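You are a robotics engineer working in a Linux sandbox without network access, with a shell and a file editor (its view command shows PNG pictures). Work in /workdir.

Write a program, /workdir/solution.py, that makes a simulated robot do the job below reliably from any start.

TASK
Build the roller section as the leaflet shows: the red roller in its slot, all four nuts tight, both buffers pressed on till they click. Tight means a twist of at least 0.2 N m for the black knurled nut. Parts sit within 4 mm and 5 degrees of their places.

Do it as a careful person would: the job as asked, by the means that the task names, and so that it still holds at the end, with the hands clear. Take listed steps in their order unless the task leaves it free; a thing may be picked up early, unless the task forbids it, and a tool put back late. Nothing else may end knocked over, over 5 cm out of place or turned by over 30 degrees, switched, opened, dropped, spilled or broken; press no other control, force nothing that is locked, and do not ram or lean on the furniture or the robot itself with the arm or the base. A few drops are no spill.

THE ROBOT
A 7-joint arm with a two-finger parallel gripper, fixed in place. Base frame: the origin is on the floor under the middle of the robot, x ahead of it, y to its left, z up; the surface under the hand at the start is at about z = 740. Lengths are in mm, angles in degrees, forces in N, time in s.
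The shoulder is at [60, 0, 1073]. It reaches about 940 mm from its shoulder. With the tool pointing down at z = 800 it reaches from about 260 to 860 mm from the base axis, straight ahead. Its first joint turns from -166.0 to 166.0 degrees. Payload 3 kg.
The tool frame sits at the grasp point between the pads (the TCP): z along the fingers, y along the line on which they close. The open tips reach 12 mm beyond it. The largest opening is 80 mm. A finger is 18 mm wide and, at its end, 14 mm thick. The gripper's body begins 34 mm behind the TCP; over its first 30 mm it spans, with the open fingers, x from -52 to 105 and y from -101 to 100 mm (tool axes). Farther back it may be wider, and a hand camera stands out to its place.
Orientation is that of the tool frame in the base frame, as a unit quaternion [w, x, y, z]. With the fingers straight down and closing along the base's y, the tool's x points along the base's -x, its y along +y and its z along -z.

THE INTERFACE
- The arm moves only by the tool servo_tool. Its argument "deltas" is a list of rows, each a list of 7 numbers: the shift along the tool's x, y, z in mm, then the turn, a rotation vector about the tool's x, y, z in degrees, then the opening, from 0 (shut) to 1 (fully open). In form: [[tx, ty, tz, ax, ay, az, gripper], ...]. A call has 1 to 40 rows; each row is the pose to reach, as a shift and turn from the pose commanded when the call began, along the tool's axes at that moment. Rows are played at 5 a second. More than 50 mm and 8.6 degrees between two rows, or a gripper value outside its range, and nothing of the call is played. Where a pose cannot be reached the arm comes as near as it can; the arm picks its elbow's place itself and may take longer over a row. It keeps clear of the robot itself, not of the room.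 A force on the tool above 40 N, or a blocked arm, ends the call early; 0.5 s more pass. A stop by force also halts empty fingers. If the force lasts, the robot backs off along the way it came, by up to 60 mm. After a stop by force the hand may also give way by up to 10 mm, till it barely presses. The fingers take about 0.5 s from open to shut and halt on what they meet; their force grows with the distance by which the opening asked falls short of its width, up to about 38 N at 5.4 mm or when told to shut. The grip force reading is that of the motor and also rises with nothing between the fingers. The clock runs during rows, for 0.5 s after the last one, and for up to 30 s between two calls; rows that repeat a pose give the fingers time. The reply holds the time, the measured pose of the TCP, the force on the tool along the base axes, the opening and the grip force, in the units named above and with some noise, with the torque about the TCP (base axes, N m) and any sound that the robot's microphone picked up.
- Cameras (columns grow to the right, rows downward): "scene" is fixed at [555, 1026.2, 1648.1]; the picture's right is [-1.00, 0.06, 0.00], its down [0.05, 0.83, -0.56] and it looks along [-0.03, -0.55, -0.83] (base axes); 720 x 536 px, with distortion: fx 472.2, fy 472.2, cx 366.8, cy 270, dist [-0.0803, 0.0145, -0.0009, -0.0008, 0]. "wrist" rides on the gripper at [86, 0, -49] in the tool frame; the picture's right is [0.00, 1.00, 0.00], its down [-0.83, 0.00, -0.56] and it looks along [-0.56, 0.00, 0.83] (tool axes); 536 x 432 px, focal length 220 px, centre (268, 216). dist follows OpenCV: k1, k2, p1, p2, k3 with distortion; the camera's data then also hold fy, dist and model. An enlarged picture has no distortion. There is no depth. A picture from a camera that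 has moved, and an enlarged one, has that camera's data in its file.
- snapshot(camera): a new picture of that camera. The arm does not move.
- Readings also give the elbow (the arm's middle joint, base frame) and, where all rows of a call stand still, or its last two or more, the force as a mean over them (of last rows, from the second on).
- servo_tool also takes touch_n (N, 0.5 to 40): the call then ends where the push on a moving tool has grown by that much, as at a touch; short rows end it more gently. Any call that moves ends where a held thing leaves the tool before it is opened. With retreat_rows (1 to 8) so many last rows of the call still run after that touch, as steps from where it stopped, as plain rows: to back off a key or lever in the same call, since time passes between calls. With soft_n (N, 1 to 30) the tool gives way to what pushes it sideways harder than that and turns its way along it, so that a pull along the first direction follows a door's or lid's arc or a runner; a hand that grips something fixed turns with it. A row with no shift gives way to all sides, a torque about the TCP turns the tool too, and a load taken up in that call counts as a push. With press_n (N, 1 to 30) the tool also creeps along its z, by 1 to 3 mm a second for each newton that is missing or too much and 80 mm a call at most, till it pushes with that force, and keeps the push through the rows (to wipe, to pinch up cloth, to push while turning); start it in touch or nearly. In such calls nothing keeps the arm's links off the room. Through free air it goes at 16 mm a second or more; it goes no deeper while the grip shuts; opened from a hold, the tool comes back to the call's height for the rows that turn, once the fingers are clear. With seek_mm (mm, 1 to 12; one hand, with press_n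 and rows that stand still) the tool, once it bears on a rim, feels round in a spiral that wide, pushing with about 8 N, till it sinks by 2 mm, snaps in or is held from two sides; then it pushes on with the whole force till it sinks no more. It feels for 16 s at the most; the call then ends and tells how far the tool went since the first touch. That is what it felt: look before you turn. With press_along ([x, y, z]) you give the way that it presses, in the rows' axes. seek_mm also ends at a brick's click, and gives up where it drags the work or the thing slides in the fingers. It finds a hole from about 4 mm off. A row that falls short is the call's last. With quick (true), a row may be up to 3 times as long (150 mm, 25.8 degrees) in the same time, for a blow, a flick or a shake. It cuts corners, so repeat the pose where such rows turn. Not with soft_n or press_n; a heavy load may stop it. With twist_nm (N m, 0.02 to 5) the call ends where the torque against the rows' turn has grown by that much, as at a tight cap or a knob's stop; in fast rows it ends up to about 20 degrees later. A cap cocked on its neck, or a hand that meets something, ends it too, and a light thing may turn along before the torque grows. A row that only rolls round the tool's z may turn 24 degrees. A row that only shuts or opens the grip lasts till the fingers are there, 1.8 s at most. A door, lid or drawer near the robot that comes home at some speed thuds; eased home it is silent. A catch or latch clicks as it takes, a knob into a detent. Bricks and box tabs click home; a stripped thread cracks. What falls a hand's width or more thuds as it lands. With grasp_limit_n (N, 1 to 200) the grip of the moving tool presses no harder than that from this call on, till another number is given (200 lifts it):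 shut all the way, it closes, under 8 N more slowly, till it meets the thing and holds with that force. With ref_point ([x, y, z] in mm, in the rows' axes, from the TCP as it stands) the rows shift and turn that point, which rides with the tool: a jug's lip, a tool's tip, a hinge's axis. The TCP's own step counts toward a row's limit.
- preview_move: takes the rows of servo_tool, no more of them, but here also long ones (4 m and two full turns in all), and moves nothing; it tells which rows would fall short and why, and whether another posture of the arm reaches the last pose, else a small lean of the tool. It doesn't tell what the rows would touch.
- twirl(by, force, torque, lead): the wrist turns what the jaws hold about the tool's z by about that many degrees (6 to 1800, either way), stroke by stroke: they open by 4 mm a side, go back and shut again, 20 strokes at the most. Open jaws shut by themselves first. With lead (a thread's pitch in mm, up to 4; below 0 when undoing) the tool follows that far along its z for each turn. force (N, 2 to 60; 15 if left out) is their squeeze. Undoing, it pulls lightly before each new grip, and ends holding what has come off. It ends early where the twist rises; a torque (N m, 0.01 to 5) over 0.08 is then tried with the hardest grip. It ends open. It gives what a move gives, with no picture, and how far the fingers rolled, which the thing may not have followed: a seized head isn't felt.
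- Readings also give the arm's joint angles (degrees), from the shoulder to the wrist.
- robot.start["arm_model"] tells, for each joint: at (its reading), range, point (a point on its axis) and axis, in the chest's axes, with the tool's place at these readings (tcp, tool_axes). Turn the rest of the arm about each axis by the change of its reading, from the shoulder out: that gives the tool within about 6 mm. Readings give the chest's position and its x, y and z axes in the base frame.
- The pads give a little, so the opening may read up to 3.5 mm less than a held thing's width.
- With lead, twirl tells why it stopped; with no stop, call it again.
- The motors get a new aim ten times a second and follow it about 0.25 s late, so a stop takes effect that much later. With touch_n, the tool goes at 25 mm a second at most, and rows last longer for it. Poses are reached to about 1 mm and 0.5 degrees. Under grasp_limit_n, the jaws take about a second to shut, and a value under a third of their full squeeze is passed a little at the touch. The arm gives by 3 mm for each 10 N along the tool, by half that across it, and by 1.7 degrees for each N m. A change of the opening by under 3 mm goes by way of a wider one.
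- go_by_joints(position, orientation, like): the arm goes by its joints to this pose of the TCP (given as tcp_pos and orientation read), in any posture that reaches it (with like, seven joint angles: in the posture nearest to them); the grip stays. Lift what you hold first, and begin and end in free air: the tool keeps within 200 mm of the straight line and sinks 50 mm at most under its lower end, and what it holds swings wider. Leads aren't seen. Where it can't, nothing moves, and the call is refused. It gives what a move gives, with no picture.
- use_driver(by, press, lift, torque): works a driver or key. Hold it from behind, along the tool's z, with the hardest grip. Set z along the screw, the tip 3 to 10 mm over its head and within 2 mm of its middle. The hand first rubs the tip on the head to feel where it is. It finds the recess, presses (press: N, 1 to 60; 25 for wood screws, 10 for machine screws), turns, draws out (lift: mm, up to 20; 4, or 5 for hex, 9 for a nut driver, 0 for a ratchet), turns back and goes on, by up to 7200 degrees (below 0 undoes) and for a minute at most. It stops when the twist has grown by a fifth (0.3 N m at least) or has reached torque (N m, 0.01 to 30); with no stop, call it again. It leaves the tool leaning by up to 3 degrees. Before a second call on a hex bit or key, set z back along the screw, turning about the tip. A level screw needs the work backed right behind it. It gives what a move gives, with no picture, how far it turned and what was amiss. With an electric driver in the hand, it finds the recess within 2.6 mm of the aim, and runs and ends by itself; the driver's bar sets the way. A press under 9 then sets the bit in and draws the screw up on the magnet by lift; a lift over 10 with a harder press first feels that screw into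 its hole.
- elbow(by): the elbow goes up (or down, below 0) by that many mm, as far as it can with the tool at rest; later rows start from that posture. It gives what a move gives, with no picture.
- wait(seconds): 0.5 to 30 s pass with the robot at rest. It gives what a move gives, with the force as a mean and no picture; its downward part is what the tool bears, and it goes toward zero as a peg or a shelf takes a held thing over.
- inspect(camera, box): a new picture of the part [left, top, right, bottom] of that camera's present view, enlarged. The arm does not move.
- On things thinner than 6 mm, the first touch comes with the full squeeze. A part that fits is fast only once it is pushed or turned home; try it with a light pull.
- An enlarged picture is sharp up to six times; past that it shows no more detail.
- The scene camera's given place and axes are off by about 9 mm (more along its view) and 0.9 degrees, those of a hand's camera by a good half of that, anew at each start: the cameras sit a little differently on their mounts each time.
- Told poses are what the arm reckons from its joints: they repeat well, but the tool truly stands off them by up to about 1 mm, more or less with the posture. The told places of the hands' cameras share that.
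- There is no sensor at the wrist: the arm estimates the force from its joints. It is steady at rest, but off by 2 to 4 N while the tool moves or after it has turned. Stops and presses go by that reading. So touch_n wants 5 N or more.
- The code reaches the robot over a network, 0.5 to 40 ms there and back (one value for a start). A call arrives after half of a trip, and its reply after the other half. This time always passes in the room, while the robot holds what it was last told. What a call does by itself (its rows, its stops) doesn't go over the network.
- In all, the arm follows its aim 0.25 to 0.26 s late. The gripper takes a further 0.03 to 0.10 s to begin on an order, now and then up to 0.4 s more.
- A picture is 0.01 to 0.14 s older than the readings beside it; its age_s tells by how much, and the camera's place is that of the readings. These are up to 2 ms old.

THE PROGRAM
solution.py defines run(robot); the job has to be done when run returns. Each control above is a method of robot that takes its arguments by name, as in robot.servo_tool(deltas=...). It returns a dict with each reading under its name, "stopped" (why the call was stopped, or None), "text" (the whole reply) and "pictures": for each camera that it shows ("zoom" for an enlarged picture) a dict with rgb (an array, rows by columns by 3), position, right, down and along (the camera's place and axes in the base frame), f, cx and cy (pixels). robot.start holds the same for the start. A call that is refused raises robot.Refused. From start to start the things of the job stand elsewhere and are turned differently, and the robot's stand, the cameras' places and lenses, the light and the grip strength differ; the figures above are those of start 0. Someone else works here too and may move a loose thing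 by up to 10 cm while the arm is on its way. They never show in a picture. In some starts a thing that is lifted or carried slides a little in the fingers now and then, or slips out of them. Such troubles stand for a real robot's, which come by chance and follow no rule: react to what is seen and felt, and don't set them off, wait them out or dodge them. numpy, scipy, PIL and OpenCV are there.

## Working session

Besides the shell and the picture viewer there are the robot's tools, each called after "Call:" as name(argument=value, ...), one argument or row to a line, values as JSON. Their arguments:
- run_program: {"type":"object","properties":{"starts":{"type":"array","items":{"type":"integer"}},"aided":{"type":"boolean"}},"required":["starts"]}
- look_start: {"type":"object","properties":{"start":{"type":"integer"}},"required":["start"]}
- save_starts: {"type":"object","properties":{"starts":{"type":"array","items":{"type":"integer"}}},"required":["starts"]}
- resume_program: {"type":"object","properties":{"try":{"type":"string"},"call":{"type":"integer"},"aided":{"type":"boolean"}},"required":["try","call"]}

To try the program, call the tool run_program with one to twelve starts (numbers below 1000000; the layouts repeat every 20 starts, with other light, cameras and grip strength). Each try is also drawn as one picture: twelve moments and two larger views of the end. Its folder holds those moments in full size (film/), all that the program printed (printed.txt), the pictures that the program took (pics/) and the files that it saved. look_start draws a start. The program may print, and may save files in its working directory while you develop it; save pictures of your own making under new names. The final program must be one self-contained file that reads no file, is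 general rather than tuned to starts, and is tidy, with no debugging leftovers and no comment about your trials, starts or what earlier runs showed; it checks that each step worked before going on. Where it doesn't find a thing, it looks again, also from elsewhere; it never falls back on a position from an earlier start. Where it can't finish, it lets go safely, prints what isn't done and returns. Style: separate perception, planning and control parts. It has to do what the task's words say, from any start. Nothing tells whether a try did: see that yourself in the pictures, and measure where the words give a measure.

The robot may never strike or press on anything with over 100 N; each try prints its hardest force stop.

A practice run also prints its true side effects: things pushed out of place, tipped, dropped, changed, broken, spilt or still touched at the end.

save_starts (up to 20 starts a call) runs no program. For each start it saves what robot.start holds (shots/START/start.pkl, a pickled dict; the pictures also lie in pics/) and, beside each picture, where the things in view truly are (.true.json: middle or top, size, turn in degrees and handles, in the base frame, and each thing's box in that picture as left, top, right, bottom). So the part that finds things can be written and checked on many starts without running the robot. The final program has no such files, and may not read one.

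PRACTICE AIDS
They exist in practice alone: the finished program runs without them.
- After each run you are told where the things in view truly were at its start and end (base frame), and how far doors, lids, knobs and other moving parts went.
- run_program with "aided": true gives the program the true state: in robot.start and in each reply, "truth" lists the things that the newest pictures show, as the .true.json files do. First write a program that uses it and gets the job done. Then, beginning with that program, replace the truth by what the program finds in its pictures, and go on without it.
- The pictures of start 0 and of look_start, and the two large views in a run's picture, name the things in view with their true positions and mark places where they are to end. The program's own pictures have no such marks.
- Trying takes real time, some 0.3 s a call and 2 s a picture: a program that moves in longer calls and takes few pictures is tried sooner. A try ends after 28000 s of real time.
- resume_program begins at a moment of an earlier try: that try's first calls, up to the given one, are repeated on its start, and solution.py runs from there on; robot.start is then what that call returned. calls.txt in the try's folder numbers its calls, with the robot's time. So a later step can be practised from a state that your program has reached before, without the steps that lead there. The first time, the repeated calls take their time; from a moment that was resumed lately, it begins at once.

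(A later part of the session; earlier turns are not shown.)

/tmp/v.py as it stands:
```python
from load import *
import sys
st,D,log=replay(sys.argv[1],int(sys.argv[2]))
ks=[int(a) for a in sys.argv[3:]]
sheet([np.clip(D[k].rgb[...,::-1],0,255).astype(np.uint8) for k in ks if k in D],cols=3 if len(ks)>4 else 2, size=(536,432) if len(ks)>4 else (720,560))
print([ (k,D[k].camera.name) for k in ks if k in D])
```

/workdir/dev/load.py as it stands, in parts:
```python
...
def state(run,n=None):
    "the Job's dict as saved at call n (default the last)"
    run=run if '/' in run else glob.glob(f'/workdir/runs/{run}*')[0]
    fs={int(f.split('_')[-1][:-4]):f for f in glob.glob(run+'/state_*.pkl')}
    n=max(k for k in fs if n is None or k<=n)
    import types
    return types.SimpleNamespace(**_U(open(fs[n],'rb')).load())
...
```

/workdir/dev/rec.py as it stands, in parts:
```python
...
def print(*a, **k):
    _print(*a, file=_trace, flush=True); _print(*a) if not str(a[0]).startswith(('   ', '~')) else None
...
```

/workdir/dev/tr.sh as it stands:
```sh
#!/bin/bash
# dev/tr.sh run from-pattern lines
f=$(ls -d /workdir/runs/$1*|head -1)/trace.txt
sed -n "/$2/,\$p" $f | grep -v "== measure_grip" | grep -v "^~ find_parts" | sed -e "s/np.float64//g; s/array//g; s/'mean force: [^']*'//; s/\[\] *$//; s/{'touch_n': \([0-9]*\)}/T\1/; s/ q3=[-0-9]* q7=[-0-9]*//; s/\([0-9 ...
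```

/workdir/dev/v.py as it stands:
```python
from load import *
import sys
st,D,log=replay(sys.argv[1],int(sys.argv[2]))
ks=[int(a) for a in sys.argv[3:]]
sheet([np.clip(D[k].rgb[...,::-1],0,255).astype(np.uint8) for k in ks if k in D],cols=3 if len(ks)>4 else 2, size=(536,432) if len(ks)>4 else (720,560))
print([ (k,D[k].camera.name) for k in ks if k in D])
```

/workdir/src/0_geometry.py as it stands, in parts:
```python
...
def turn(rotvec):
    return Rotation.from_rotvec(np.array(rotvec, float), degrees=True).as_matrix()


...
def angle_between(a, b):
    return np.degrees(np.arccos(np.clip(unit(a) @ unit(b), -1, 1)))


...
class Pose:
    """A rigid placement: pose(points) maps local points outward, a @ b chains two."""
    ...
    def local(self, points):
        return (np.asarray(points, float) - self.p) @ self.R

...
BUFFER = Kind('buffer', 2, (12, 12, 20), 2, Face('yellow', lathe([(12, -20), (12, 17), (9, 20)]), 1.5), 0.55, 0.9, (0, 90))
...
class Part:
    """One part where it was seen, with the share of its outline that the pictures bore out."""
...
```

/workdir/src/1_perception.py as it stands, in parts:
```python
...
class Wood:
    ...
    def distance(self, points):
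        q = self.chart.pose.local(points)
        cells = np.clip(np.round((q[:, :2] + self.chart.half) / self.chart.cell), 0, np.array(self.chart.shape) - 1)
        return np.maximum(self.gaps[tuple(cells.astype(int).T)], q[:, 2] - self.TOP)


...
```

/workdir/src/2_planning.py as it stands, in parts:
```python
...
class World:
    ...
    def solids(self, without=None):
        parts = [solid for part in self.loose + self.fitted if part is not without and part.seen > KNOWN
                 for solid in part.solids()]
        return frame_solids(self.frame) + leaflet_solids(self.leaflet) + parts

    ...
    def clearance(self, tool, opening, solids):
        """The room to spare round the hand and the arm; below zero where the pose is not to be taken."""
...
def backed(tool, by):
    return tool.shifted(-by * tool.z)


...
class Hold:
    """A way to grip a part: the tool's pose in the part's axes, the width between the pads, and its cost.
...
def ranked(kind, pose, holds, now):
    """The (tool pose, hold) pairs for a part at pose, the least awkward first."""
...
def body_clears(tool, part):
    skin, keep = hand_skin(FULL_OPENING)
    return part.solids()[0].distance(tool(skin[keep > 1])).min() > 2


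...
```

Call:
run_program(
  starts=[21,22,23,24,27,28],
)

```text
start 21: the program ran to its end; ended at 741 s after 287 calls; force stops 0; side effects: none; picture: runs/036_start21/film.png
truly, at the start (base frame, mm): grey drum roller middle [555.0, -428.0, 770.0], turned 90.0 degrees; grey drum roller middle [555.0, -292.0, 770.0], turned 90.0 degrees; grey drum roller middle [705.0, -464.0, 770.0], turned 90.0 degrees; red brake roller middle [555.0, -360.0, 770.0], turned 90.0 degrees; grey drum roller middle [705.0, -396.0, 770.0], turned 90.0 degrees; blue keeper bar middle [591.0, 23.0, 758.0], turned 87.0 degrees; blue keeper bar middle [535.0, 29.0, 758.0], turned 88.0 degrees; black knurled nut middle [754.0, 217.0, 753.0], turned 85.0 degrees; black knurled nut middle [729.0, 274.0, 753.0], turned 95.0 degrees; yellow end buffer middle [758.0, 325.0, 768.0], turned 81.0 degrees; black knurled nut middle [702.0, 206.0, 753.0], turned 91.0 degrees; black knurled nut middle [685.0, 260.0, 753.0], turned 90.0 degrees; yellow end buffer middle [692.0, 330.0, 768.0], turned 83.0 degrees; leaflet middle [392.0, -70.0, 873.0], turned 89.0 degrees
truly, at the end (base frame, mm): grey drum roller middle [555.0, -428.0, 770.0], turned 90.0 degrees; grey drum roller middle [555.0, -292.0, 770.0], turned 90.0 degrees; grey drum roller middle [705.0, -464.0, 770.0], turned 90.0 degrees; red brake roller middle [555.0, -360.0, 770.0], turned 90.0 degrees; grey drum roller middle [705.0, -396.0, 770.0], turned 90.0 degrees; blue keeper bar middle [591.0, 23.0, 758.0], turned 87.0 degrees; blue keeper bar middle [535.0, 29.0, 758.0], turned 88.0 degrees; black knurled nut middle [750.0, 101.0, 807.0], turned 136.0 degrees; black knurled nut middle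 [750.0, -271.0, 807.0], turned 96.0 degrees; yellow end buffer middle [715.0, 153.0, 752.0], turned 92.0 degrees; black knurled nut middle [660.0, 101.0, 807.0], turned 100.0 degrees; black knurled nut middle [660.0, -271.0, 807.0], turned 90.0 degrees; yellow end buffer middle [692.0, 330.0, 768.0], turned 83.0 degrees; leaflet middle [392.0, -70.0, 873.0], turned 89.0 degrees
DROP nut 1 at [751. -79. 816.]
nut 1: a move was stopped: harness
  found nut frame [359. -24.  14.] axes up [-0. -0.  1.] seen 1.00
nut 2: the nut is not where it was
DROP nut 2 at [825. -25. 788.]
nut 2: a move was stopped: harness
  found nut frame [  46. -122.    8.] axes up [0. 0. 1.] seen 1.00
DROP nut 3 at [584. 254. 792.]
nut 3: a move was stopped: harness
  found nut frame [345.  20.  14.] axes up [-0. -0.  1.] seen 1.00
DROP nut 4 at [589. 253. 792.]
nut 4: a move was stopped: harness
  found nut frame [338. 105.   7.] axes up [-0. -0.  1.] seen 0.99
DROP buffer 1 at [724. 131. 855.]
buffer 1: a move was stopped: harness
  found buffer frame [237. -10.  14.] axes up [-0.  1. -0.] seen 0.98
buffer 1: the hand has no room to take the buffer
  found buffer frame [238. -10.  13.] axes up [ 0. -1. -0.] seen 0.99
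buffer 1: the hand has no room to take the buffer
  found buffer frame [237. -10.  14.] axes up [-0.  1. -0.] seen 0.99
buffer 1: the hand has no room to take the buffer
  found buffer frame [238. -10.  13.] axes up [-0. -1. -0.] seen 1.00
buffer 1: the hand has no room to take the buffer
  found buffer frame [238. -10.  13.] axes up [ 0. -1. -0.] seen 0.99
buffer 1: the hand has no room to take the buffer
Stopped: buffer 1 could not be fitted. Not done: buffer 1, buffer 2.
real time 776.8919773101807

start 22: the program ran to its end; ended at 741 s after 288 calls; force stops 0; side effects: none; picture: runs/036_start22/film.png
truly, at the start (base frame, mm): grey drum roller middle [695.0, 90.0, 770.0], turned 135.0 degrees; grey drum roller middle [599.0, 186.0, 770.0], turned 135.0 degrees; grey drum roller middle [827.0, 170.0, 770.0], turned 135.0 degrees; red brake roller middle [647.0, 138.0, 770.0], turned 135.0 degrees; grey drum roller middle [779.0, 218.0, 770.0], turned 135.0 degrees; blue keeper bar middle [427.0, 415.0, 758.0], turned 130.0 degrees; blue keeper bar middle [393.0, 379.0, 758.0], turned 135.0 degrees; black knurled nut middle [381.0, 650.0, 753.0], turned 132.0 degrees; black knurled nut middle [354.0, 690.0, 753.0], turned 141.0 degrees; yellow end buffer middle [303.0, 749.0, 768.0], turned 134.0 degrees; black knurled nut middle [340.0, 629.0, 753.0], turned 135.0 degrees; black knurled nut middle [301.0, 668.0, 753.0], turned 135.0 degrees; yellow end buffer middle [253.0, 695.0, 768.0], turned 133.0 degrees; leaflet middle [333.0, 219.0, 873.0], turned 134.0 degrees
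truly, at the end (base frame, mm): grey drum roller middle [695.0, 90.0, 770.0], turned 135.0 degrees; grey drum roller middle [599.0, 186.0, 770.0], turned 135.0 degrees; grey drum roller middle [827.0, 170.0, 770.0], turned 135.0 degrees; red brake roller middle [647.0, 138.0, 770.0], turned 135.0 degrees; grey drum roller middle [779.0, 218.0, 770.0], turned 135.0 degrees; blue keeper bar middle [427.0, 415.0, 758.0], turned 130.0 degrees; blue keeper bar middle [393.0, 379.0, 758.0], turned 135.0 degrees; black knurled nut middle [722.0, 339.0, 807.0], turned 132.0 degrees; yellow end buffer middle [303.0, 749.0, 768.0], turned 134.0 degrees; black knurled nut middle [459.0, 602.0, 807.0], turned 135.0 degrees; black knurled nut middle [658.0, 275.0, 807.0], turned 135.0 degrees; yellow end buffer middle [253.0, 695.0, 768.0], turned 133.0 degrees; leaflet middle [328.0, 214.0, 873.0], turned 135.0 degrees
DROP nut 1 at [698. 361. 836.]
nut 1: a move was stopped: harness
  found nut frame [-136.  -45.   52.] axes up [-0.  0.  1.] seen 0.99
DROP nut 2 at [459. 602. 844.]
nut 2: a move was stopped: harness
  found nut frame [176.  62.  40.] axes up [ 0.03  0.99 -0.12] seen 0.60
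nut 2: the nut is not where it was
  found nut frame [289.  20.  14.] axes up [0. 0. 1.] seen 1.00
DROP nut 3 at [229. 597. 788.]
nut 3: a move was stopped: harness
  found nut frame [176.  62.  40.] axes up [ 0.03  0.99 -0.13] seen 0.61
nut 3: the nut is not where it was
  found nut frame [344. 119.   7.] axes up [ 0. -0.  1.] seen 0.99
nut 4: the nut is not where it was
nut 4: the nut is not where it was
nut 4: the hand has no room to take the nut
nut 4: the nut is not where it was
nut 4: the hand has no room to take the nut
nut 4: the nut is not where it was
Stopped: nut 4 could not be fitted. Not done: nut 4, buffer 1, buffer 2.
real time 802.2176606655121

start 23: the program ran to its end; ended at 592 s after 198 calls; force stops 0; side effects: none; picture: runs/036_start23/film.png
truly, at the start (base frame, mm): grey drum roller middle [695.0, 90.0, 770.0], turned 135.0 degrees; grey drum roller middle [599.0, 186.0, 770.0], turned 135.0 degrees; grey drum roller middle [827.0, 170.0, 770.0], turned 135.0 degrees; red brake roller middle [647.0, 138.0, 770.0], turned 135.0 degrees; grey drum roller middle [779.0, 218.0, 770.0], turned 135.0 degrees; blue keeper bar middle [436.0, 429.0, 758.0], turned 135.0 degrees; blue keeper bar middle [387.0, 369.0, 758.0], turned 135.0 degrees; black knurled nut middle [383.0, 671.0, 753.0], turned 135.0 degrees; black knurled nut middle [359.0, 709.0, 753.0], turned 135.0 degrees; yellow end buffer middle [320.0, 747.0, 768.0], turned 132.0 degrees; black knurled nut middle [337.0, 612.0, 753.0], turned 137.0 degrees; black knurled nut middle [294.0, 684.0, 753.0], turned 136.0 degrees; yellow end buffer middle [273.0, 730.0, 768.0], turned 131.0 degrees; leaflet middle [297.0, 271.0, 873.0], turned 134.0 degrees
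truly, at the end (base frame, mm): grey drum roller middle [695.0, 90.0, 770.0], turned 135.0 degrees; grey drum roller middle [599.0, 186.0, 770.0], turned 135.0 degrees; grey drum roller middle [827.0, 170.0, 770.0], turned 135.0 degrees; red brake roller middle [647.0, 138.0, 770.0], turned 135.0 degrees; grey drum roller middle [779.0, 218.0, 770.0], turned 135.0 degrees; blue keeper bar middle [436.0, 429.0, 758.0], turned 135.0 degrees; blue keeper bar middle [387.0, 369.0, 758.0], turned 135.0 degrees; black knurled nut middle [515.0, 494.0, 751.0], turned 157.0 degrees; black knurled nut middle [722.0, 339.0, 807.0], turned 134.0 degrees; yellow end buffer middle [320.0, 747.0, 768.0], turned 132.0 degrees; black knurled nut middle [521.0, 304.0, 745.0], turned 138.0 degrees; black knurled nut middle [459.0, 602.0, 807.0], turned 137.0 degrees; yellow end buffer middle [273.0, 730.0, 768.0], turned 131.0 degrees; leaflet middle [297.0, 271.0, 873.0], turned 134.0 degrees
DROP nut 1 at [521. 536. 816.]
nut 1: a move was stopped: harness
  found nut frame [332. -50.  16.] axes up [-0. -0.  1.] seen 1.00
DROP nut 2 at [345. 658. 788.]
nut 2: a move was stopped: harness
  found nut frame [-158.  -60.    8.] axes up [-0.  1. -0.] seen 0.70
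nut 2: the hand has no room to take the nut
  found nut frame [316.  -0.  15.] axes up [-0. -0.  1.] seen 1.00
DROP nut 3 at [533. 293. 792.]
nut 3: a move was stopped: harness
  found nut frame [-163.  -60.    8.] axes up [0. 1. 0.] seen 0.62
nut 3: the hand has no room to take the nut
  found nut frame [70. -8. 12.] axes up [-0.17 -0.08  0.98] seen 0.99
nut 3: the hand has no room to take the nut
  found nut frame [-69. 122.   6.] axes up [-0. -0.  1.] seen 0.99
nut 3: the hand has no room to take the nut
nut 3: the nut is not where it was
  found nut frame [171. -57.   2.] axes up [ 0.    0.98 -0.21] seen 0.67
nut 3: the hand has no room to take the nut
Stopped: nut 3 could not be fitted. Not done: nut 3, nut 4, buffer 1, buffer 2.
real time 703.0501127243042

start 24: the program ran to its end; ended at 436 s after 149 calls; force stops 0; side effects: none; picture: runs/036_start24/film.png
truly, at the start (base frame, mm): grey drum roller middle [695.0, 90.0, 770.0], turned 135.0 degrees; grey drum roller middle [599.0, 186.0, 770.0], turned 135.0 degrees; grey drum roller middle [827.0, 170.0, 770.0], turned 135.0 degrees; red brake roller middle [647.0, 138.0, 770.0], turned 135.0 degrees; grey drum roller middle [779.0, 218.0, 770.0], turned 135.0 degrees; blue keeper bar middle [417.0, 445.0, 758.0], turned 132.0 degrees; blue keeper bar middle [361.0, 390.0, 758.0], turned 132.0 degrees; black knurled nut middle [383.0, 671.0, 753.0], turned 135.0 degrees; black knurled nut middle [341.0, 695.0, 753.0], turned 124.0 degrees; yellow end buffer middle [320.0, 748.0, 768.0], turned 138.0 degrees; black knurled nut middle [355.0, 623.0, 753.0], turned 135.0 degrees; black knurled nut middle [301.0, 668.0, 753.0], turned 135.0 degrees; yellow end buffer middle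 [272.0, 717.0, 768.0], turned 136.0 degrees; leaflet middle [340.0, 220.0, 873.0], turned 135.0 degrees
truly, at the end (base frame, mm): grey drum roller middle [695.0, 90.0, 770.0], turned 135.0 degrees; grey drum roller middle [599.0, 186.0, 770.0], turned 135.0 degrees; grey drum roller middle [827.0, 170.0, 770.0], turned 135.0 degrees; red brake roller middle [647.0, 138.0, 770.0], turned 135.0 degrees; grey drum roller middle [779.0, 218.0, 770.0], turned 135.0 degrees; blue keeper bar middle [417.0, 445.0, 758.0], turned 132.0 degrees; blue keeper bar middle [361.0, 390.0, 758.0], turned 132.0 degrees; black knurled nut middle [722.0, 339.0, 807.0], turned 69.0 degrees; black knurled nut middle [346.0, 693.0, 753.0], turned 118.0 degrees; yellow end buffer middle [320.0, 748.0, 768.0], turned 138.0 degrees; black knurled nut middle [355.0, 623.0, 753.0], turned 135.0 degrees; black knurled nut middle [301.0, 668.0, 753.0], turned 135.0 degrees; yellow end buffer middle [272.0, 717.0, 768.0], turned 136.0 degrees; leaflet middle [340.0, 220.0, 873.0], turned 135.0 degrees
DROP nut 1 at [722. 339. 844.]
nut 1: a move was stopped: harness
  found nut frame [335. -27.  14.] axes up [ 0. -0.  1.] seen 1.00
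nut 1: nut 1 did not go down into its place
nut 1: nut 1 did not go down into its place
  found nut frame [-186.  -45.   69.] axes up [-0.02  0.92 -0.38] seen 0.86
nut 1: a move was stopped: stopped in row 6: the held thing left the tool; the commanded pose is now the measured one
  found nut frame [335. -28.  12.] axes up [-0. -0.  1.] seen 1.00
nut 1: nut 1 did not go down into its place
nut 1: nut 1 did not go down into its place
Stopped: nut 1 could not be fitted. Not done: nut 1, nut 2, nut 3, nut 4, buffer 1, buffer 2.
real time 439.8512055873871

start 27: the program ran to its end; ended at 640 s after 229 calls; force stops 0; side effects: none; picture: runs/036_start27/film.png
truly, at the start (base frame, mm): grey drum roller middle [555.0, -428.0, 770.0], turned 90.0 degrees; grey drum roller middle [555.0, -292.0, 770.0], turned 90.0 degrees; grey drum roller middle [705.0, -464.0, 770.0], turned 90.0 degrees; red brake roller middle [555.0, -360.0, 770.0], turned 90.0 degrees; grey drum roller middle [705.0, -396.0, 770.0], turned 90.0 degrees; blue keeper bar middle [589.0, -9.0, 758.0], turned 90.0 degrees; blue keeper bar middle [513.0, 21.0, 744.0], turned 91.0 degrees; black knurled nut middle [728.0, 214.0, 753.0], turned 95.0 degrees; black knurled nut middle [745.0, 260.0, 753.0], turned 90.0 degrees; yellow end buffer middle [759.0, 325.0, 768.0], turned 90.0 degrees; black knurled nut middle [685.0, 204.0, 753.0], turned 90.0 degrees; black knurled nut middle [685.0, 260.0, 753.0], turned 90.0 degrees; yellow end buffer middle [698.0, 306.0, 768.0], turned 112.0 degrees; leaflet middle [388.0, -67.0, 873.0], turned 90.0 degrees
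truly, at the end (base frame, mm): grey drum roller middle [555.0, -428.0, 770.0], turned 90.0 degrees; grey drum roller middle [555.0, -292.0, 770.0], turned 90.0 degrees; grey drum roller middle [705.0, -464.0, 770.0], turned 90.0 degrees; red brake roller middle [555.0, -360.0, 770.0], turned 90.0 degrees; grey drum roller middle [705.0, -396.0, 770.0], turned 90.0 degrees; blue keeper bar middle [589.0, -9.0, 758.0], turned 90.0 degrees; blue keeper bar middle [513.0, 21.0, 744.0], turned 91.0 degrees; black knurled nut middle [750.0, -271.0, 807.0], turned 97.0 degrees; yellow end buffer middle [759.0, 325.0, 768.0], turned 90.0 degrees; black knurled nut middle [750.0, 101.0, 807.0], turned 90.0 degrees; black knurled nut middle [660.0, -271.0, 792.0], turned -119.0 degrees; yellow end buffer middle [698.0, 306.0, 768.0], turned 112.0 degrees; leaflet middle [388.0, -67.0, 873.0], turned 90.0 degrees
DROP nut 1 at [746. 200. 788.]
nut 1: a move was stopped: harness
  found nut frame [299. -22.  14.] axes up [-0. -0.  1.] seen 0.87
DROP nut 2 at [687. 200. 788.]
nut 2: a move was stopped: harness
  found nut frame [196. -25.  47.] axes up [-0.02  0.97 -0.25] seen 0.78
nut 2: the hand has no room to take the nut
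  found nut frame [289.  19.  14.] axes up [-0. -0.  1.] seen 1.00
DROP nut 3 at [ 584. -227.  798.]
nut 3: a move was stopped: harness
  found nut frame [-148.  132.    5.] axes up [0. 0. 1.] seen 0.99
nut 4: the nut is not where it was
nut 4: no loose nut is in sight
nut 4: the hand has no room to take the nut
nut 4: the hand has no room to take the nut
nut 4: the nut is not where it was
nut 4: the nut is not where it was
Stopped: nut 4 could not be fitted. Not done: nut 4, buffer 1, buffer 2.
real time 751.3680689334869

start 28: the program ran to its end; ended at 734 s after 312 calls; force stops 0; side effects: none; picture: runs/036_start28/film.png
truly, at the start (base frame, mm): grey drum roller middle [695.0, 90.0, 770.0], turned 135.0 degrees; grey drum roller middle [599.0, 186.0, 770.0], turned 135.0 degrees; grey drum roller middle [827.0, 170.0, 770.0], turned 135.0 degrees; red brake roller middle [647.0, 138.0, 770.0], turned 135.0 degrees; grey drum roller middle [779.0, 218.0, 770.0], turned 135.0 degrees; blue keeper bar middle [422.0, 417.0, 758.0], turned 132.0 degrees; blue keeper bar middle [392.0, 369.0, 758.0], turned 136.0 degrees; black knurled nut middle [368.0, 661.0, 753.0], turned 129.0 degrees; black knurled nut middle [343.0, 711.0, 753.0], turned 135.0 degrees; yellow end buffer middle [297.0, 729.0, 768.0], turned 138.0 degrees; black knurled nut middle [336.0, 613.0, 753.0], turned 129.0 degrees; black knurled nut middle [315.0, 679.0, 753.0], turned 137.0 degrees; yellow end buffer middle [261.0, 708.0, 768.0], turned 135.0 degrees; leaflet middle [297.0, 258.0, 873.0], turned 134.0 degrees
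truly, at the end (base frame, mm): grey drum roller middle [695.0, 90.0, 770.0], turned 135.0 degrees; grey drum roller middle [599.0, 186.0, 770.0], turned 135.0 degrees; grey drum roller middle [827.0, 170.0, 770.0], turned 135.0 degrees; red brake roller middle [647.0, 138.0, 770.0], turned 135.0 degrees; grey drum roller middle [779.0, 218.0, 770.0], turned 135.0 degrees; blue keeper bar middle [422.0, 417.0, 758.0], turned 132.0 degrees; blue keeper bar middle [392.0, 369.0, 758.0], turned 136.0 degrees; black knurled nut middle [459.0, 602.0, 807.0], turned 129.0 degrees; black knurled nut middle [722.0, 339.0, 807.0], turned 135.0 degrees; yellow end buffer middle [422.0, 602.0, 810.0], turned 138.0 degrees; black knurled nut middle [395.0, 538.0, 807.0], turned 146.0 degrees; black knurled nut middle [658.0, 275.0, 807.0], turned 162.0 degrees; yellow end buffer middle [392.0, 623.0, 752.0], turned -38.0 degrees; leaflet middle [297.0, 258.0, 873.0], turned 134.0 degrees
DROP nut 1 at [344. 711. 808.]
nut 1: a move was stopped: harness
  found nut frame [344. -42.  15.] axes up [-0. -0.  1.] seen 1.00
DROP nut 2 at [380. 653. 806.]
nut 2: a move was stopped: harness
  found nut frame [289. -23.  15.] axes up [-0.  0.  1.] seen 0.99
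DROP nut 3 at [623. 239. 828.]
nut 3: a move was stopped: harness
  found nut frame [-93.  93.   7.] axes up [ 0. -0.  1.] seen 0.99
DROP nut 4 at [345. 603. 808.]
nut 4: a move was stopped: harness
  found nut frame [279.  33.  14.] axes up [-0. -0.  1.] seen 1.00
DROP buffer 1 at [411. 613. 856.]
buffer 1: a move was stopped: harness
  found buffer frame [241. -19.  19.] axes up [0. 0. 1.] seen 1.00
DROP buffer 2 at [364. 606. 852.]
buffer 2: a move was stopped: harness
  found buffer frame [248. -13.  14.] axes up [ 0. -1. -0.] seen 0.96
buffer 2: the hand has no room to take the buffer
buffer 2: no loose buffer is in sight
  found buffer frame [248. -13.  14.] axes up [ 0. -1. -0.] seen 0.96
buffer 2: the hand has no room to take the buffer
buffer 2: no loose buffer is in sight
  found buffer frame [248. -13.  13.] axes up [ 0. -1.  0.] seen 0.99
buffer 2: the hand has no room to take the buffer
Stopped: buffer 2 could not be fitted. Not done: buffer 2.
real time 727.7607343196869
```

```bash
cd /workdir && grep -c "leant" runs/03[3-6]*/trace.txt | grep -v ":0"; grep -B3 -A1 "leant" runs/036_start22/trace.txt | cut -c1-200 | head -20; cd dev; cat > /tmp/l3.py <<'E'
import sys; sys.path.insert(0,'/workdir/dev')
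from load import *
for run,xyz in (('036_start21',(237.5,-10,13)),('036_start28',(248,-13,13))):
    st=state(run); w=st.world; seat=st.seats[-2]
    print(run,[w.frame.local(s)[:2].round().tolist() for s in w.spots])
    for y in (40,20,0,-20,-40,-60): print('   ',[int(w.wood.distance(w.frame([(x,y,5)]))[0]) for x in range(225,300,6)])
    part=Part(BUFFER,w.frame@Pose(xyz,turn(X*90)),1.0); solids=w.solids()
    for tool,hold in ranked(BUFFER,part.pose,[Hold(40,r,turned=X*90) for r in (5,12,16)],st.arm.pose):
        if tool.z@w.frame.x<0.01 and tool.x@w.frame.x<0 and hold.tool.p@hold.tool.p>100:
            wd=w.wood; c=w.clearance(tool,49,solids); w.wood=None; c2=[w.clearance(backed(tool,b),49,solids) for b in (0,12,35,70)]; w.wood=wd
            print('  tilt %.0f rise %.0f'%(angle_between(tool.z,-Z),np.linalg.norm(hold.tool.p)),round(c,1),np.round(c2,1),body_clears(tool,part))
E
python3 /tmp/l3.py
```

```text
runs/035_start23/trace.txt:1
runs/035_start27/trace.txt:1
runs/035_start28/trace.txt:1
036_start21 [[442.0, 152.0], [388.0, 107.0], [-122.0, 164.0]]
    [35, 30, 24, 18, 12, 7, 1, -1, -1, -1, -1, -1, -1]
    [30, 26, 23, 18, 12, 7, 1, -1, -1, -1, -1, -1, -1]
    [21, 15, 9, 4, -1, 4, -1, -1, -1, -1, -1, -1, -1]
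    [17, 13, 11, 6, 4, 4, -1, -1, -1, -1, -1, -1, -1]
    [16, 10, 8, 7, 9, 7, 1, -1, -1, -1, -1, -1, -1]
    [33, 30, 24, 18, 12, 7, 1, -1, -1, -1, -1, -1, -1]
  tilt 0 rise 12 -6.0 [-6.  -0.   3.5 17.4] True
  tilt 0 rise 16 -6.0 [-6.   2.5  4.  20.8] True
  tilt 15 rise 12 -0.9 [-0.9  6.9 12.9 31.8] True
  tilt 15 rise 16 0.3 [ 0.3  7.9 14.2 34.6] True
  tilt 30 rise 12 0.9 [ 4.7 10.7 22.2 47.2] True
  tilt 30 rise 16 1.3 [ 6.7 12.7 24.2 49.9] True
  tilt 45 rise 12 -2.9 [ 5.7 10.9 27.3 55.3] True
  tilt 45 rise 16 -0.1 [ 6.9 13.3 30.9 56. ] True
036_start28 [[415.0, 158.0], [361.0, 113.0]]
    [35, 30, 24, 18, 12, 7, 1, -1, -1, -1, -1, -1, -1]
    [32, 27, 21, 15, 9, 4, -1, -1, -1, -1, -1, -1, -1]
    [32, 27, 21, 15, 9, 4, -1, -1, -1, -1, -1, -1, -1]
    [19, 16, 14, 14, 12, 7, 1, -1, -1, -1, -1, -1, -1]
    [15, 9, 5, 5, 5, 6, 1, -1, -1, -1, -1, -1, -1]
    [27, 21, 15, 9, 4, -1, -1, -1, -1, -1, -1, -1, -1]
  tilt 0 rise 16 -9.8 [-9.8 -9.8  5.5 19.4] True
  tilt 0 rise 12 -9.8 [-9.8 -9.8  1.5 19.4] True
  tilt 15 rise 12 -2.8 [-2.8 -2.7 14.4 35.6] True
  tilt 15 rise 16 -2.5 [-2.5 -3.  17.6 36.6] True
  tilt 30 rise 12 -7.7 [-7.7  2.7 23.9 52.4] True
  tilt 30 rise 16 -4.2 [-4.2  6.2 27.8 54.3] True
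  tilt 45 rise 12 -6.9 [-6.9 -7.2 -9.7 -inf] True
  tilt 45 rise 16 -7.0 [-7.  -7.5 -inf -inf] True
```

```bash
cd /workdir && grep "find_leaflet\|DROP\|== put_back" runs/036_start22/trace.txt | sed -e "s/np.float64//g; s/array//g" | cut -c1-80; dev/tr.sh 036_start27 "DROP nut 3" 200 | grep -v "roller\|bar\|buffer" | cut -c1-170 | sed -n 8,48p
```

```text
~ find_leaflet (([402.51, 286.89, 741.24]), (133.7870512320697)) (3.3s)
DROP nut 1 at [698. 361. 836.]
~ find_leaflet (([402.64, 287.6 , 743.14]), (133.45371301061883)) (2.1s)
DROP nut 2 at [459. 602. 844.]
~ find_leaflet (([403.66, 286.57, 740.6 ]), (133.48999976784066)) (2.6s)
~ find_leaflet (([402.25, 284.82, 740.71]), (133.44566963141867)) (2.7s)
DROP nut 3 at [229. 597. 788.]
~ find_leaflet (([403.7 , 286.53, 740.4 ]), (133.42445502067022)) (1.6s)
~ find_leaflet (([397.14, 284.19, 743.15]), (134.9312639590153)) (1.5s)
~ find_leaflet (([397.95, 284.42, 741.09]), (134.89568249452387)) (4.5s)
~ find_leaflet (([396.95, 282.87, 741.41]), (134.88713023829112)) (1.3s)
~ find_leaflet (([398.16, 284.14, 740.87]), (134.89214276819592)) (4.1s)
~ find_leaflet (([395.19, 282.25, 740.81]), (135.0948768076471)) (2.8s)
~ find_leaflet (([396.72, 283.91, 741.2 ]), (135.11474997220913)) (1.6s)
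~ == fetch nut 3 real 352
~ == survey real 352
 #133 servo n=25 p=[616.3, -272.3, 1079.9] F=[-3.6, 1.7, 3.8] M=0.13 w=0.0 t=326.0 
 #135 servo n=15 p=[575.5, 212.5, 1078.4] F=[-1.3, 0.3, 1.2] M=-0.01 w=0.0 t=329.6 
 #137 servo n=10 p=[556.1, -25.1, 1079.9] F=[-1.9, 1.3, 2.7] M=0.13 w=0.0 t=332.2 
~ find_leaflet (([486.08, -66.95, 740.3 ]), (90.13)) (1.4s)
~ nut [ 573.87 -233.13 747.34] x[-0. 1. 0.03] z[-0.04 -0.03 1. ] seen 0.89 (10.3s)
~ plan_pick tool [ 573.87 -233.13 761.34] yaw/lean ((104.97), ([ 0., -0., 0.])) open 33.0 w 26 (0.3s)
 #140 servo n=22 p=[653.7, -233.3, 862.8] F=[-0.6, -1.8, 0.7] M=0.07 w=80.0 t=353.6 
 #142 servo n=6 p=[563.7, -233.2, 862.3] F=[1.4, -1.1, 0.9] M=0.01 w=80.0 t=355.4 
~ measure nut [ 573.26 -232.9 745.33] x[0. 1. 0.] z[-0. -0. 1.] seen 0.99 (0.0s)
 found nut frame [-148. 132. 5.] axes up [0. 0. 1.] seen 0.99
~ plan_pick tool [ 573.26 -232.9 757.83] yaw/lean ((89.97), ([ 0., -0., 0.])) open 33.0 w 26 (0.3s)
 #144 servo n=22 p=[572.0, -233.2, 862.7] F=[-1.9, 0.6, 3.5] M=0.19 w=80.0 t=360.9 
 #145 servo n=5 p=[572.9, -233.0, 827.9] F=[-2.6, 2.0, 5.0] M=0.16 w=80.0 t=362.4 
 #146 elbow n=0 {'by': 10.85} p=[573.0, -233.2, 827.4] F=[-2.6, 1.7, 4.6] M=0.16 w=80.0 t=363.4 
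 #147 servo n=6 T10 p=[573.7, -233.0, 781.7] F=[-0.2, 0.4, 1.1] M=0.11 w=33.2 t=366.1 
~ last look [ 0.23 -0.12 0.32]
 #149 servo n=9 T7 p=[573.7, -233.5, 758.9] F=[0.7, -1.3, -0.9] M=-0.09 w=33.2 t=368.5 
 #150 servo n=3 {'grasp_limit_n': 200} p=[573.7, -233.5, 758.9] F=[0.5, -1.4, -0.9] M=-0.09 w=24.8 t=369.8 
 #151 servo n=6 p=[573.4, -233.3, 784.2] F=[0.8, 0.4, -1.2] M=-0.28 w=24.8 t=371.5 
~ == place nut 3 real 397
 #152 servo n=12 p=[659.7, -272.1, 843.7] F=[-0.4, 0.3, -1.2] M=-0.14 w=24.8 t=374.6 
 #153 servo n=5 T10 p=[659.8, -271.8, 832.2] F=[0.2, -0.6, -0.1] M=0.08 w=24.8 t=376.1 
 #154 servo n=3 p=[659.9, -271.8, 832.4] F=[0.3, -1.0, -0.1] M=0.07 w=24.8 t=377.2 
~ measure_grip (([ 0.02, -0.22, 13.71]), ([-0.78, -0.35, 0.01]), 'part', ([ 659.63, -271.7 , 818.61]))
 #156 servo n=3 p=[660.2, -271.0, 833.5] F=[0.6, -1.0, -0.7] M=-0.08 w=24.8 t=378.4 
 #157 servo n=11 T6 p=[660.1, -271.2, 822.0] F=[0.2, -0.8, 0.7] M=0.16 w=24.8 t=381.1 
 #158 servo n=3 {'grasp_limit_n': 200} p=[660.1, -271.2, 822.1] F=[0.1, -0.8, 0.8] M=0.14 w=34.8 t=382.4 
 #159 servo n=10 p=[659.9, -271.1, 882.5] F=[0.1, 0.7, -0.9] M=-0.01 w=34.8 t=384.9 
~ state 159
~ == fetch nut 4 real 404
~ == survey real 404
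 #160 servo n=29 p=[700.1, -132.7, 1080.1] F=[2.1, -4.6, -3.7] M=-0.11 w=34.8 t=391.3 
 #161 servo n=9 p=[713.7, -86.5, 1079.5] F=[1.3, -4.9, -3.9] M=-0.16 w=34.8 t=393.6 
 #163 servo n=10 p=[724.5, -344.6, 1079.6] F=[1.6, -2.0, -4.0] M=-0.11 w=34.8 t=396.2 
 #165 servo n=17 p=[654.5, 211.6, 1080.1] F=[3.2, -5.9, -3.6] M=-0.08 w=34.8 t=400.2 
~ find_leaflet (([483.17, -66.92, 740.65]), (90.12)) (1.9s)
~ nut [ 586.57 -301.35 768.57] x[-0.55 0.84 -0.01] z[ 0.83 0.54 -0.11] seen 0.82 (17.0s)
~ plan_pick None (0.0s)
 #168 servo n=22 p=[667.3, -300.9, 882.9] F=[2.6, -2.6, -2.4] M=-0.02 w=80.0 t=422.3 
```

```bash
cd /workdir/dev && python3 v.py 036_start27 159 141 143 155 $(grep -n "" ../runs/036_start27/calls.txt | grep -i inspect | sed -n '8,10p' | sed 's/^[0-9]*: *//; s/[^0-9].*//' | tr '\n' ' '); cd ..; awk '/find_leaflet/{n++} n==5' runs/036_start22/trace.txt | grep -v "roller\|bar\|buffer" | sed -e "s/np.float64//g; s/array//g; s/'mean force: [^']*'//; s/\[\] *$//; s/{'touch_n': \([0-9]*\)}/T\1/; s/\([0-9]\.[0-9][0-9]\)[0-9]*/\1/g; s/  */ /g" | cut -c1-130 | head -40
```

```text
[(141, 'wrist'), (143, 'wrist'), (155, 'wrist'), (29, 'wrist'), (31, 'wrist'), (50, 'wrist')]
~ find_leaflet (([403.7 , 286.53, 740.4 ]), (133.42)) (1.6s)
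~ find_parts 
~ find_parts 
~ find_parts 
~ find_parts 
~ nut [230.77 598. 746.15] x[-0.7 0.7 -0.11] z[-0.08 0.07 0.99] seen 1.00
~ nut [382.24 517.58 769.37] x[ 0.64 -0.77 0.02] z[-0.75 -0.63 -0.19] seen 0.62 (16.2s)
~ find_parts 
~ plan_pick None (0.0s)
 #151 servo n=22 p=[440.1, 573.2, 884.3] F=[0.5, -1.0, 0.7] M=0.08 w=80.0 q3=-15 q7=-85 t=351.0 
 #153 servo n=7 p=[375.0, 510.9, 884.7] F=[-0.5, -0.7, -0.8] M=0.15 w=80.0 q3=-17 q7=-84 t=353.0 
~ measure nut [389.8 519.5 780.19] x[ 0.69 -0.72 0.03] z[-0.72 -0.69 -0.13] seen 0.61 (0.4s)
 found nut frame [176. 62. 40.] axes up [ 0.03 0.99 -0.13] seen 0.61
~ plan_pick None (0.0s)
~ plan_pick tool [136.35 654.5 758.09] yaw/lean ((308.34), ([ 0., -0., 0.])) open 33.0 w 26 (0.1s)
~ plan_pick tool [136.35 654.5 758.09] yaw/lean ((308.34), ([ 0., -0., 0.])) open 33.0 w 26 (0.1s)
~ plan_pick tool [136.35 654.5 764.55] yaw/lean ((308.34), ([ 0., -0., 0.])) open 33.0 w 26 (0.1s)
 #155 servo n=12 p=[355.7, 510.4, 884.5] F=[1.5, 1.4, -1.9] M=-0.15 w=80.0 q3=-44 q7=-6 t=357.9 
 #156 elbow n=0 {'by': 15.35} p=[356.4, 509.9, 884.6] F=[1.2, 2.8, -0.7] M=0.0 w=80.0 q3=-29 q7=9 t=359.1 
 #157 servo n=8 p=[347.3, 508.9, 849.8] F=[0.1, 2.3, -1.2] M=-0.08 w=80.0 q3=-47 q7=50 t=361.2 
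 #158 elbow n=0 {'by': 24.49} p=[347.4, 509.6, 849.8] F=[0.8, 1.5, -4.5] M=-0.07 w=80.0 q3=-21 q7=75 t=362.7 
 #159 servo n=6 T10 p=[370.6, 514.8, 810.8] F=[0.8, -1.1, 2.1] M=-0.01 w=32.8 q3=-22 q7=77 t=365.3 
~ last look None
 #161 servo n=3 {'grasp_limit_n': 200} p=[370.6, 514.9, 811.0] F=[0.7, -0.8, 2.3] M=-0.03 w=32.8 q3=-22 q7=77 t=366.4 
 #162 servo n=6 p=[347.8, 509.5, 850.0] F=[1.2, -0.4, 1.0] M=0.02 w=32.8 q3=-20 q7=74 t=368.2 
nut 3: the nut is not where it was
~ == recover real 393
 #163 servo n=3 {'grasp_limit_n': 200} p=[347.9, 509.5, 849.8] F=[1.0, -0.4, 0.4] M=0.06 w=32.8 q3=-20 q7=74 t=369.3 
 #164 servo n=6 T25 p=[347.9, 509.3, 869.4] F=[-0.4, 1.8, 2.0] M=-0.21 w=32.8 q3=-20 q7=71 t=371.0 
~ state 164
~ == fetch nut 3 real 394
~ == survey real 394
 #165 servo n=12 p=[381.6, 500.5, 1080.0] F=[-2.7, 2.4, 2.7] M=-0.27 w=32.8 q3=-14 q7=11 t=374.0 
 #166 servo n=12 p=[481.6, 471.0, 1080.5] F=[-1.1, 1.0, 4.6] M=0.02 w=32.8 q3=-13 q7=-86 t=376.9 
 #167 servo n=12 p=[566.3, 445.7, 1080.9] F=[-1.3, -1.5, 2.9] M=-0.01 w=32.8 q3=-11 q7=-158 t=379.9 
 #169 servo n=10 p=[755.2, 271.0, 1081.0] F=[-1.8, -1.1, 4.5] M=0.0 w=32.8 q3=-17 q7=-159 t=382.4 
 #171 servo n=17 p=[315.8, 610.7, 1079.0] F=[1.5, -2.1, 3.2] M=0.14 w=32.8 q3=1 q7=-154 t=386.4 
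```

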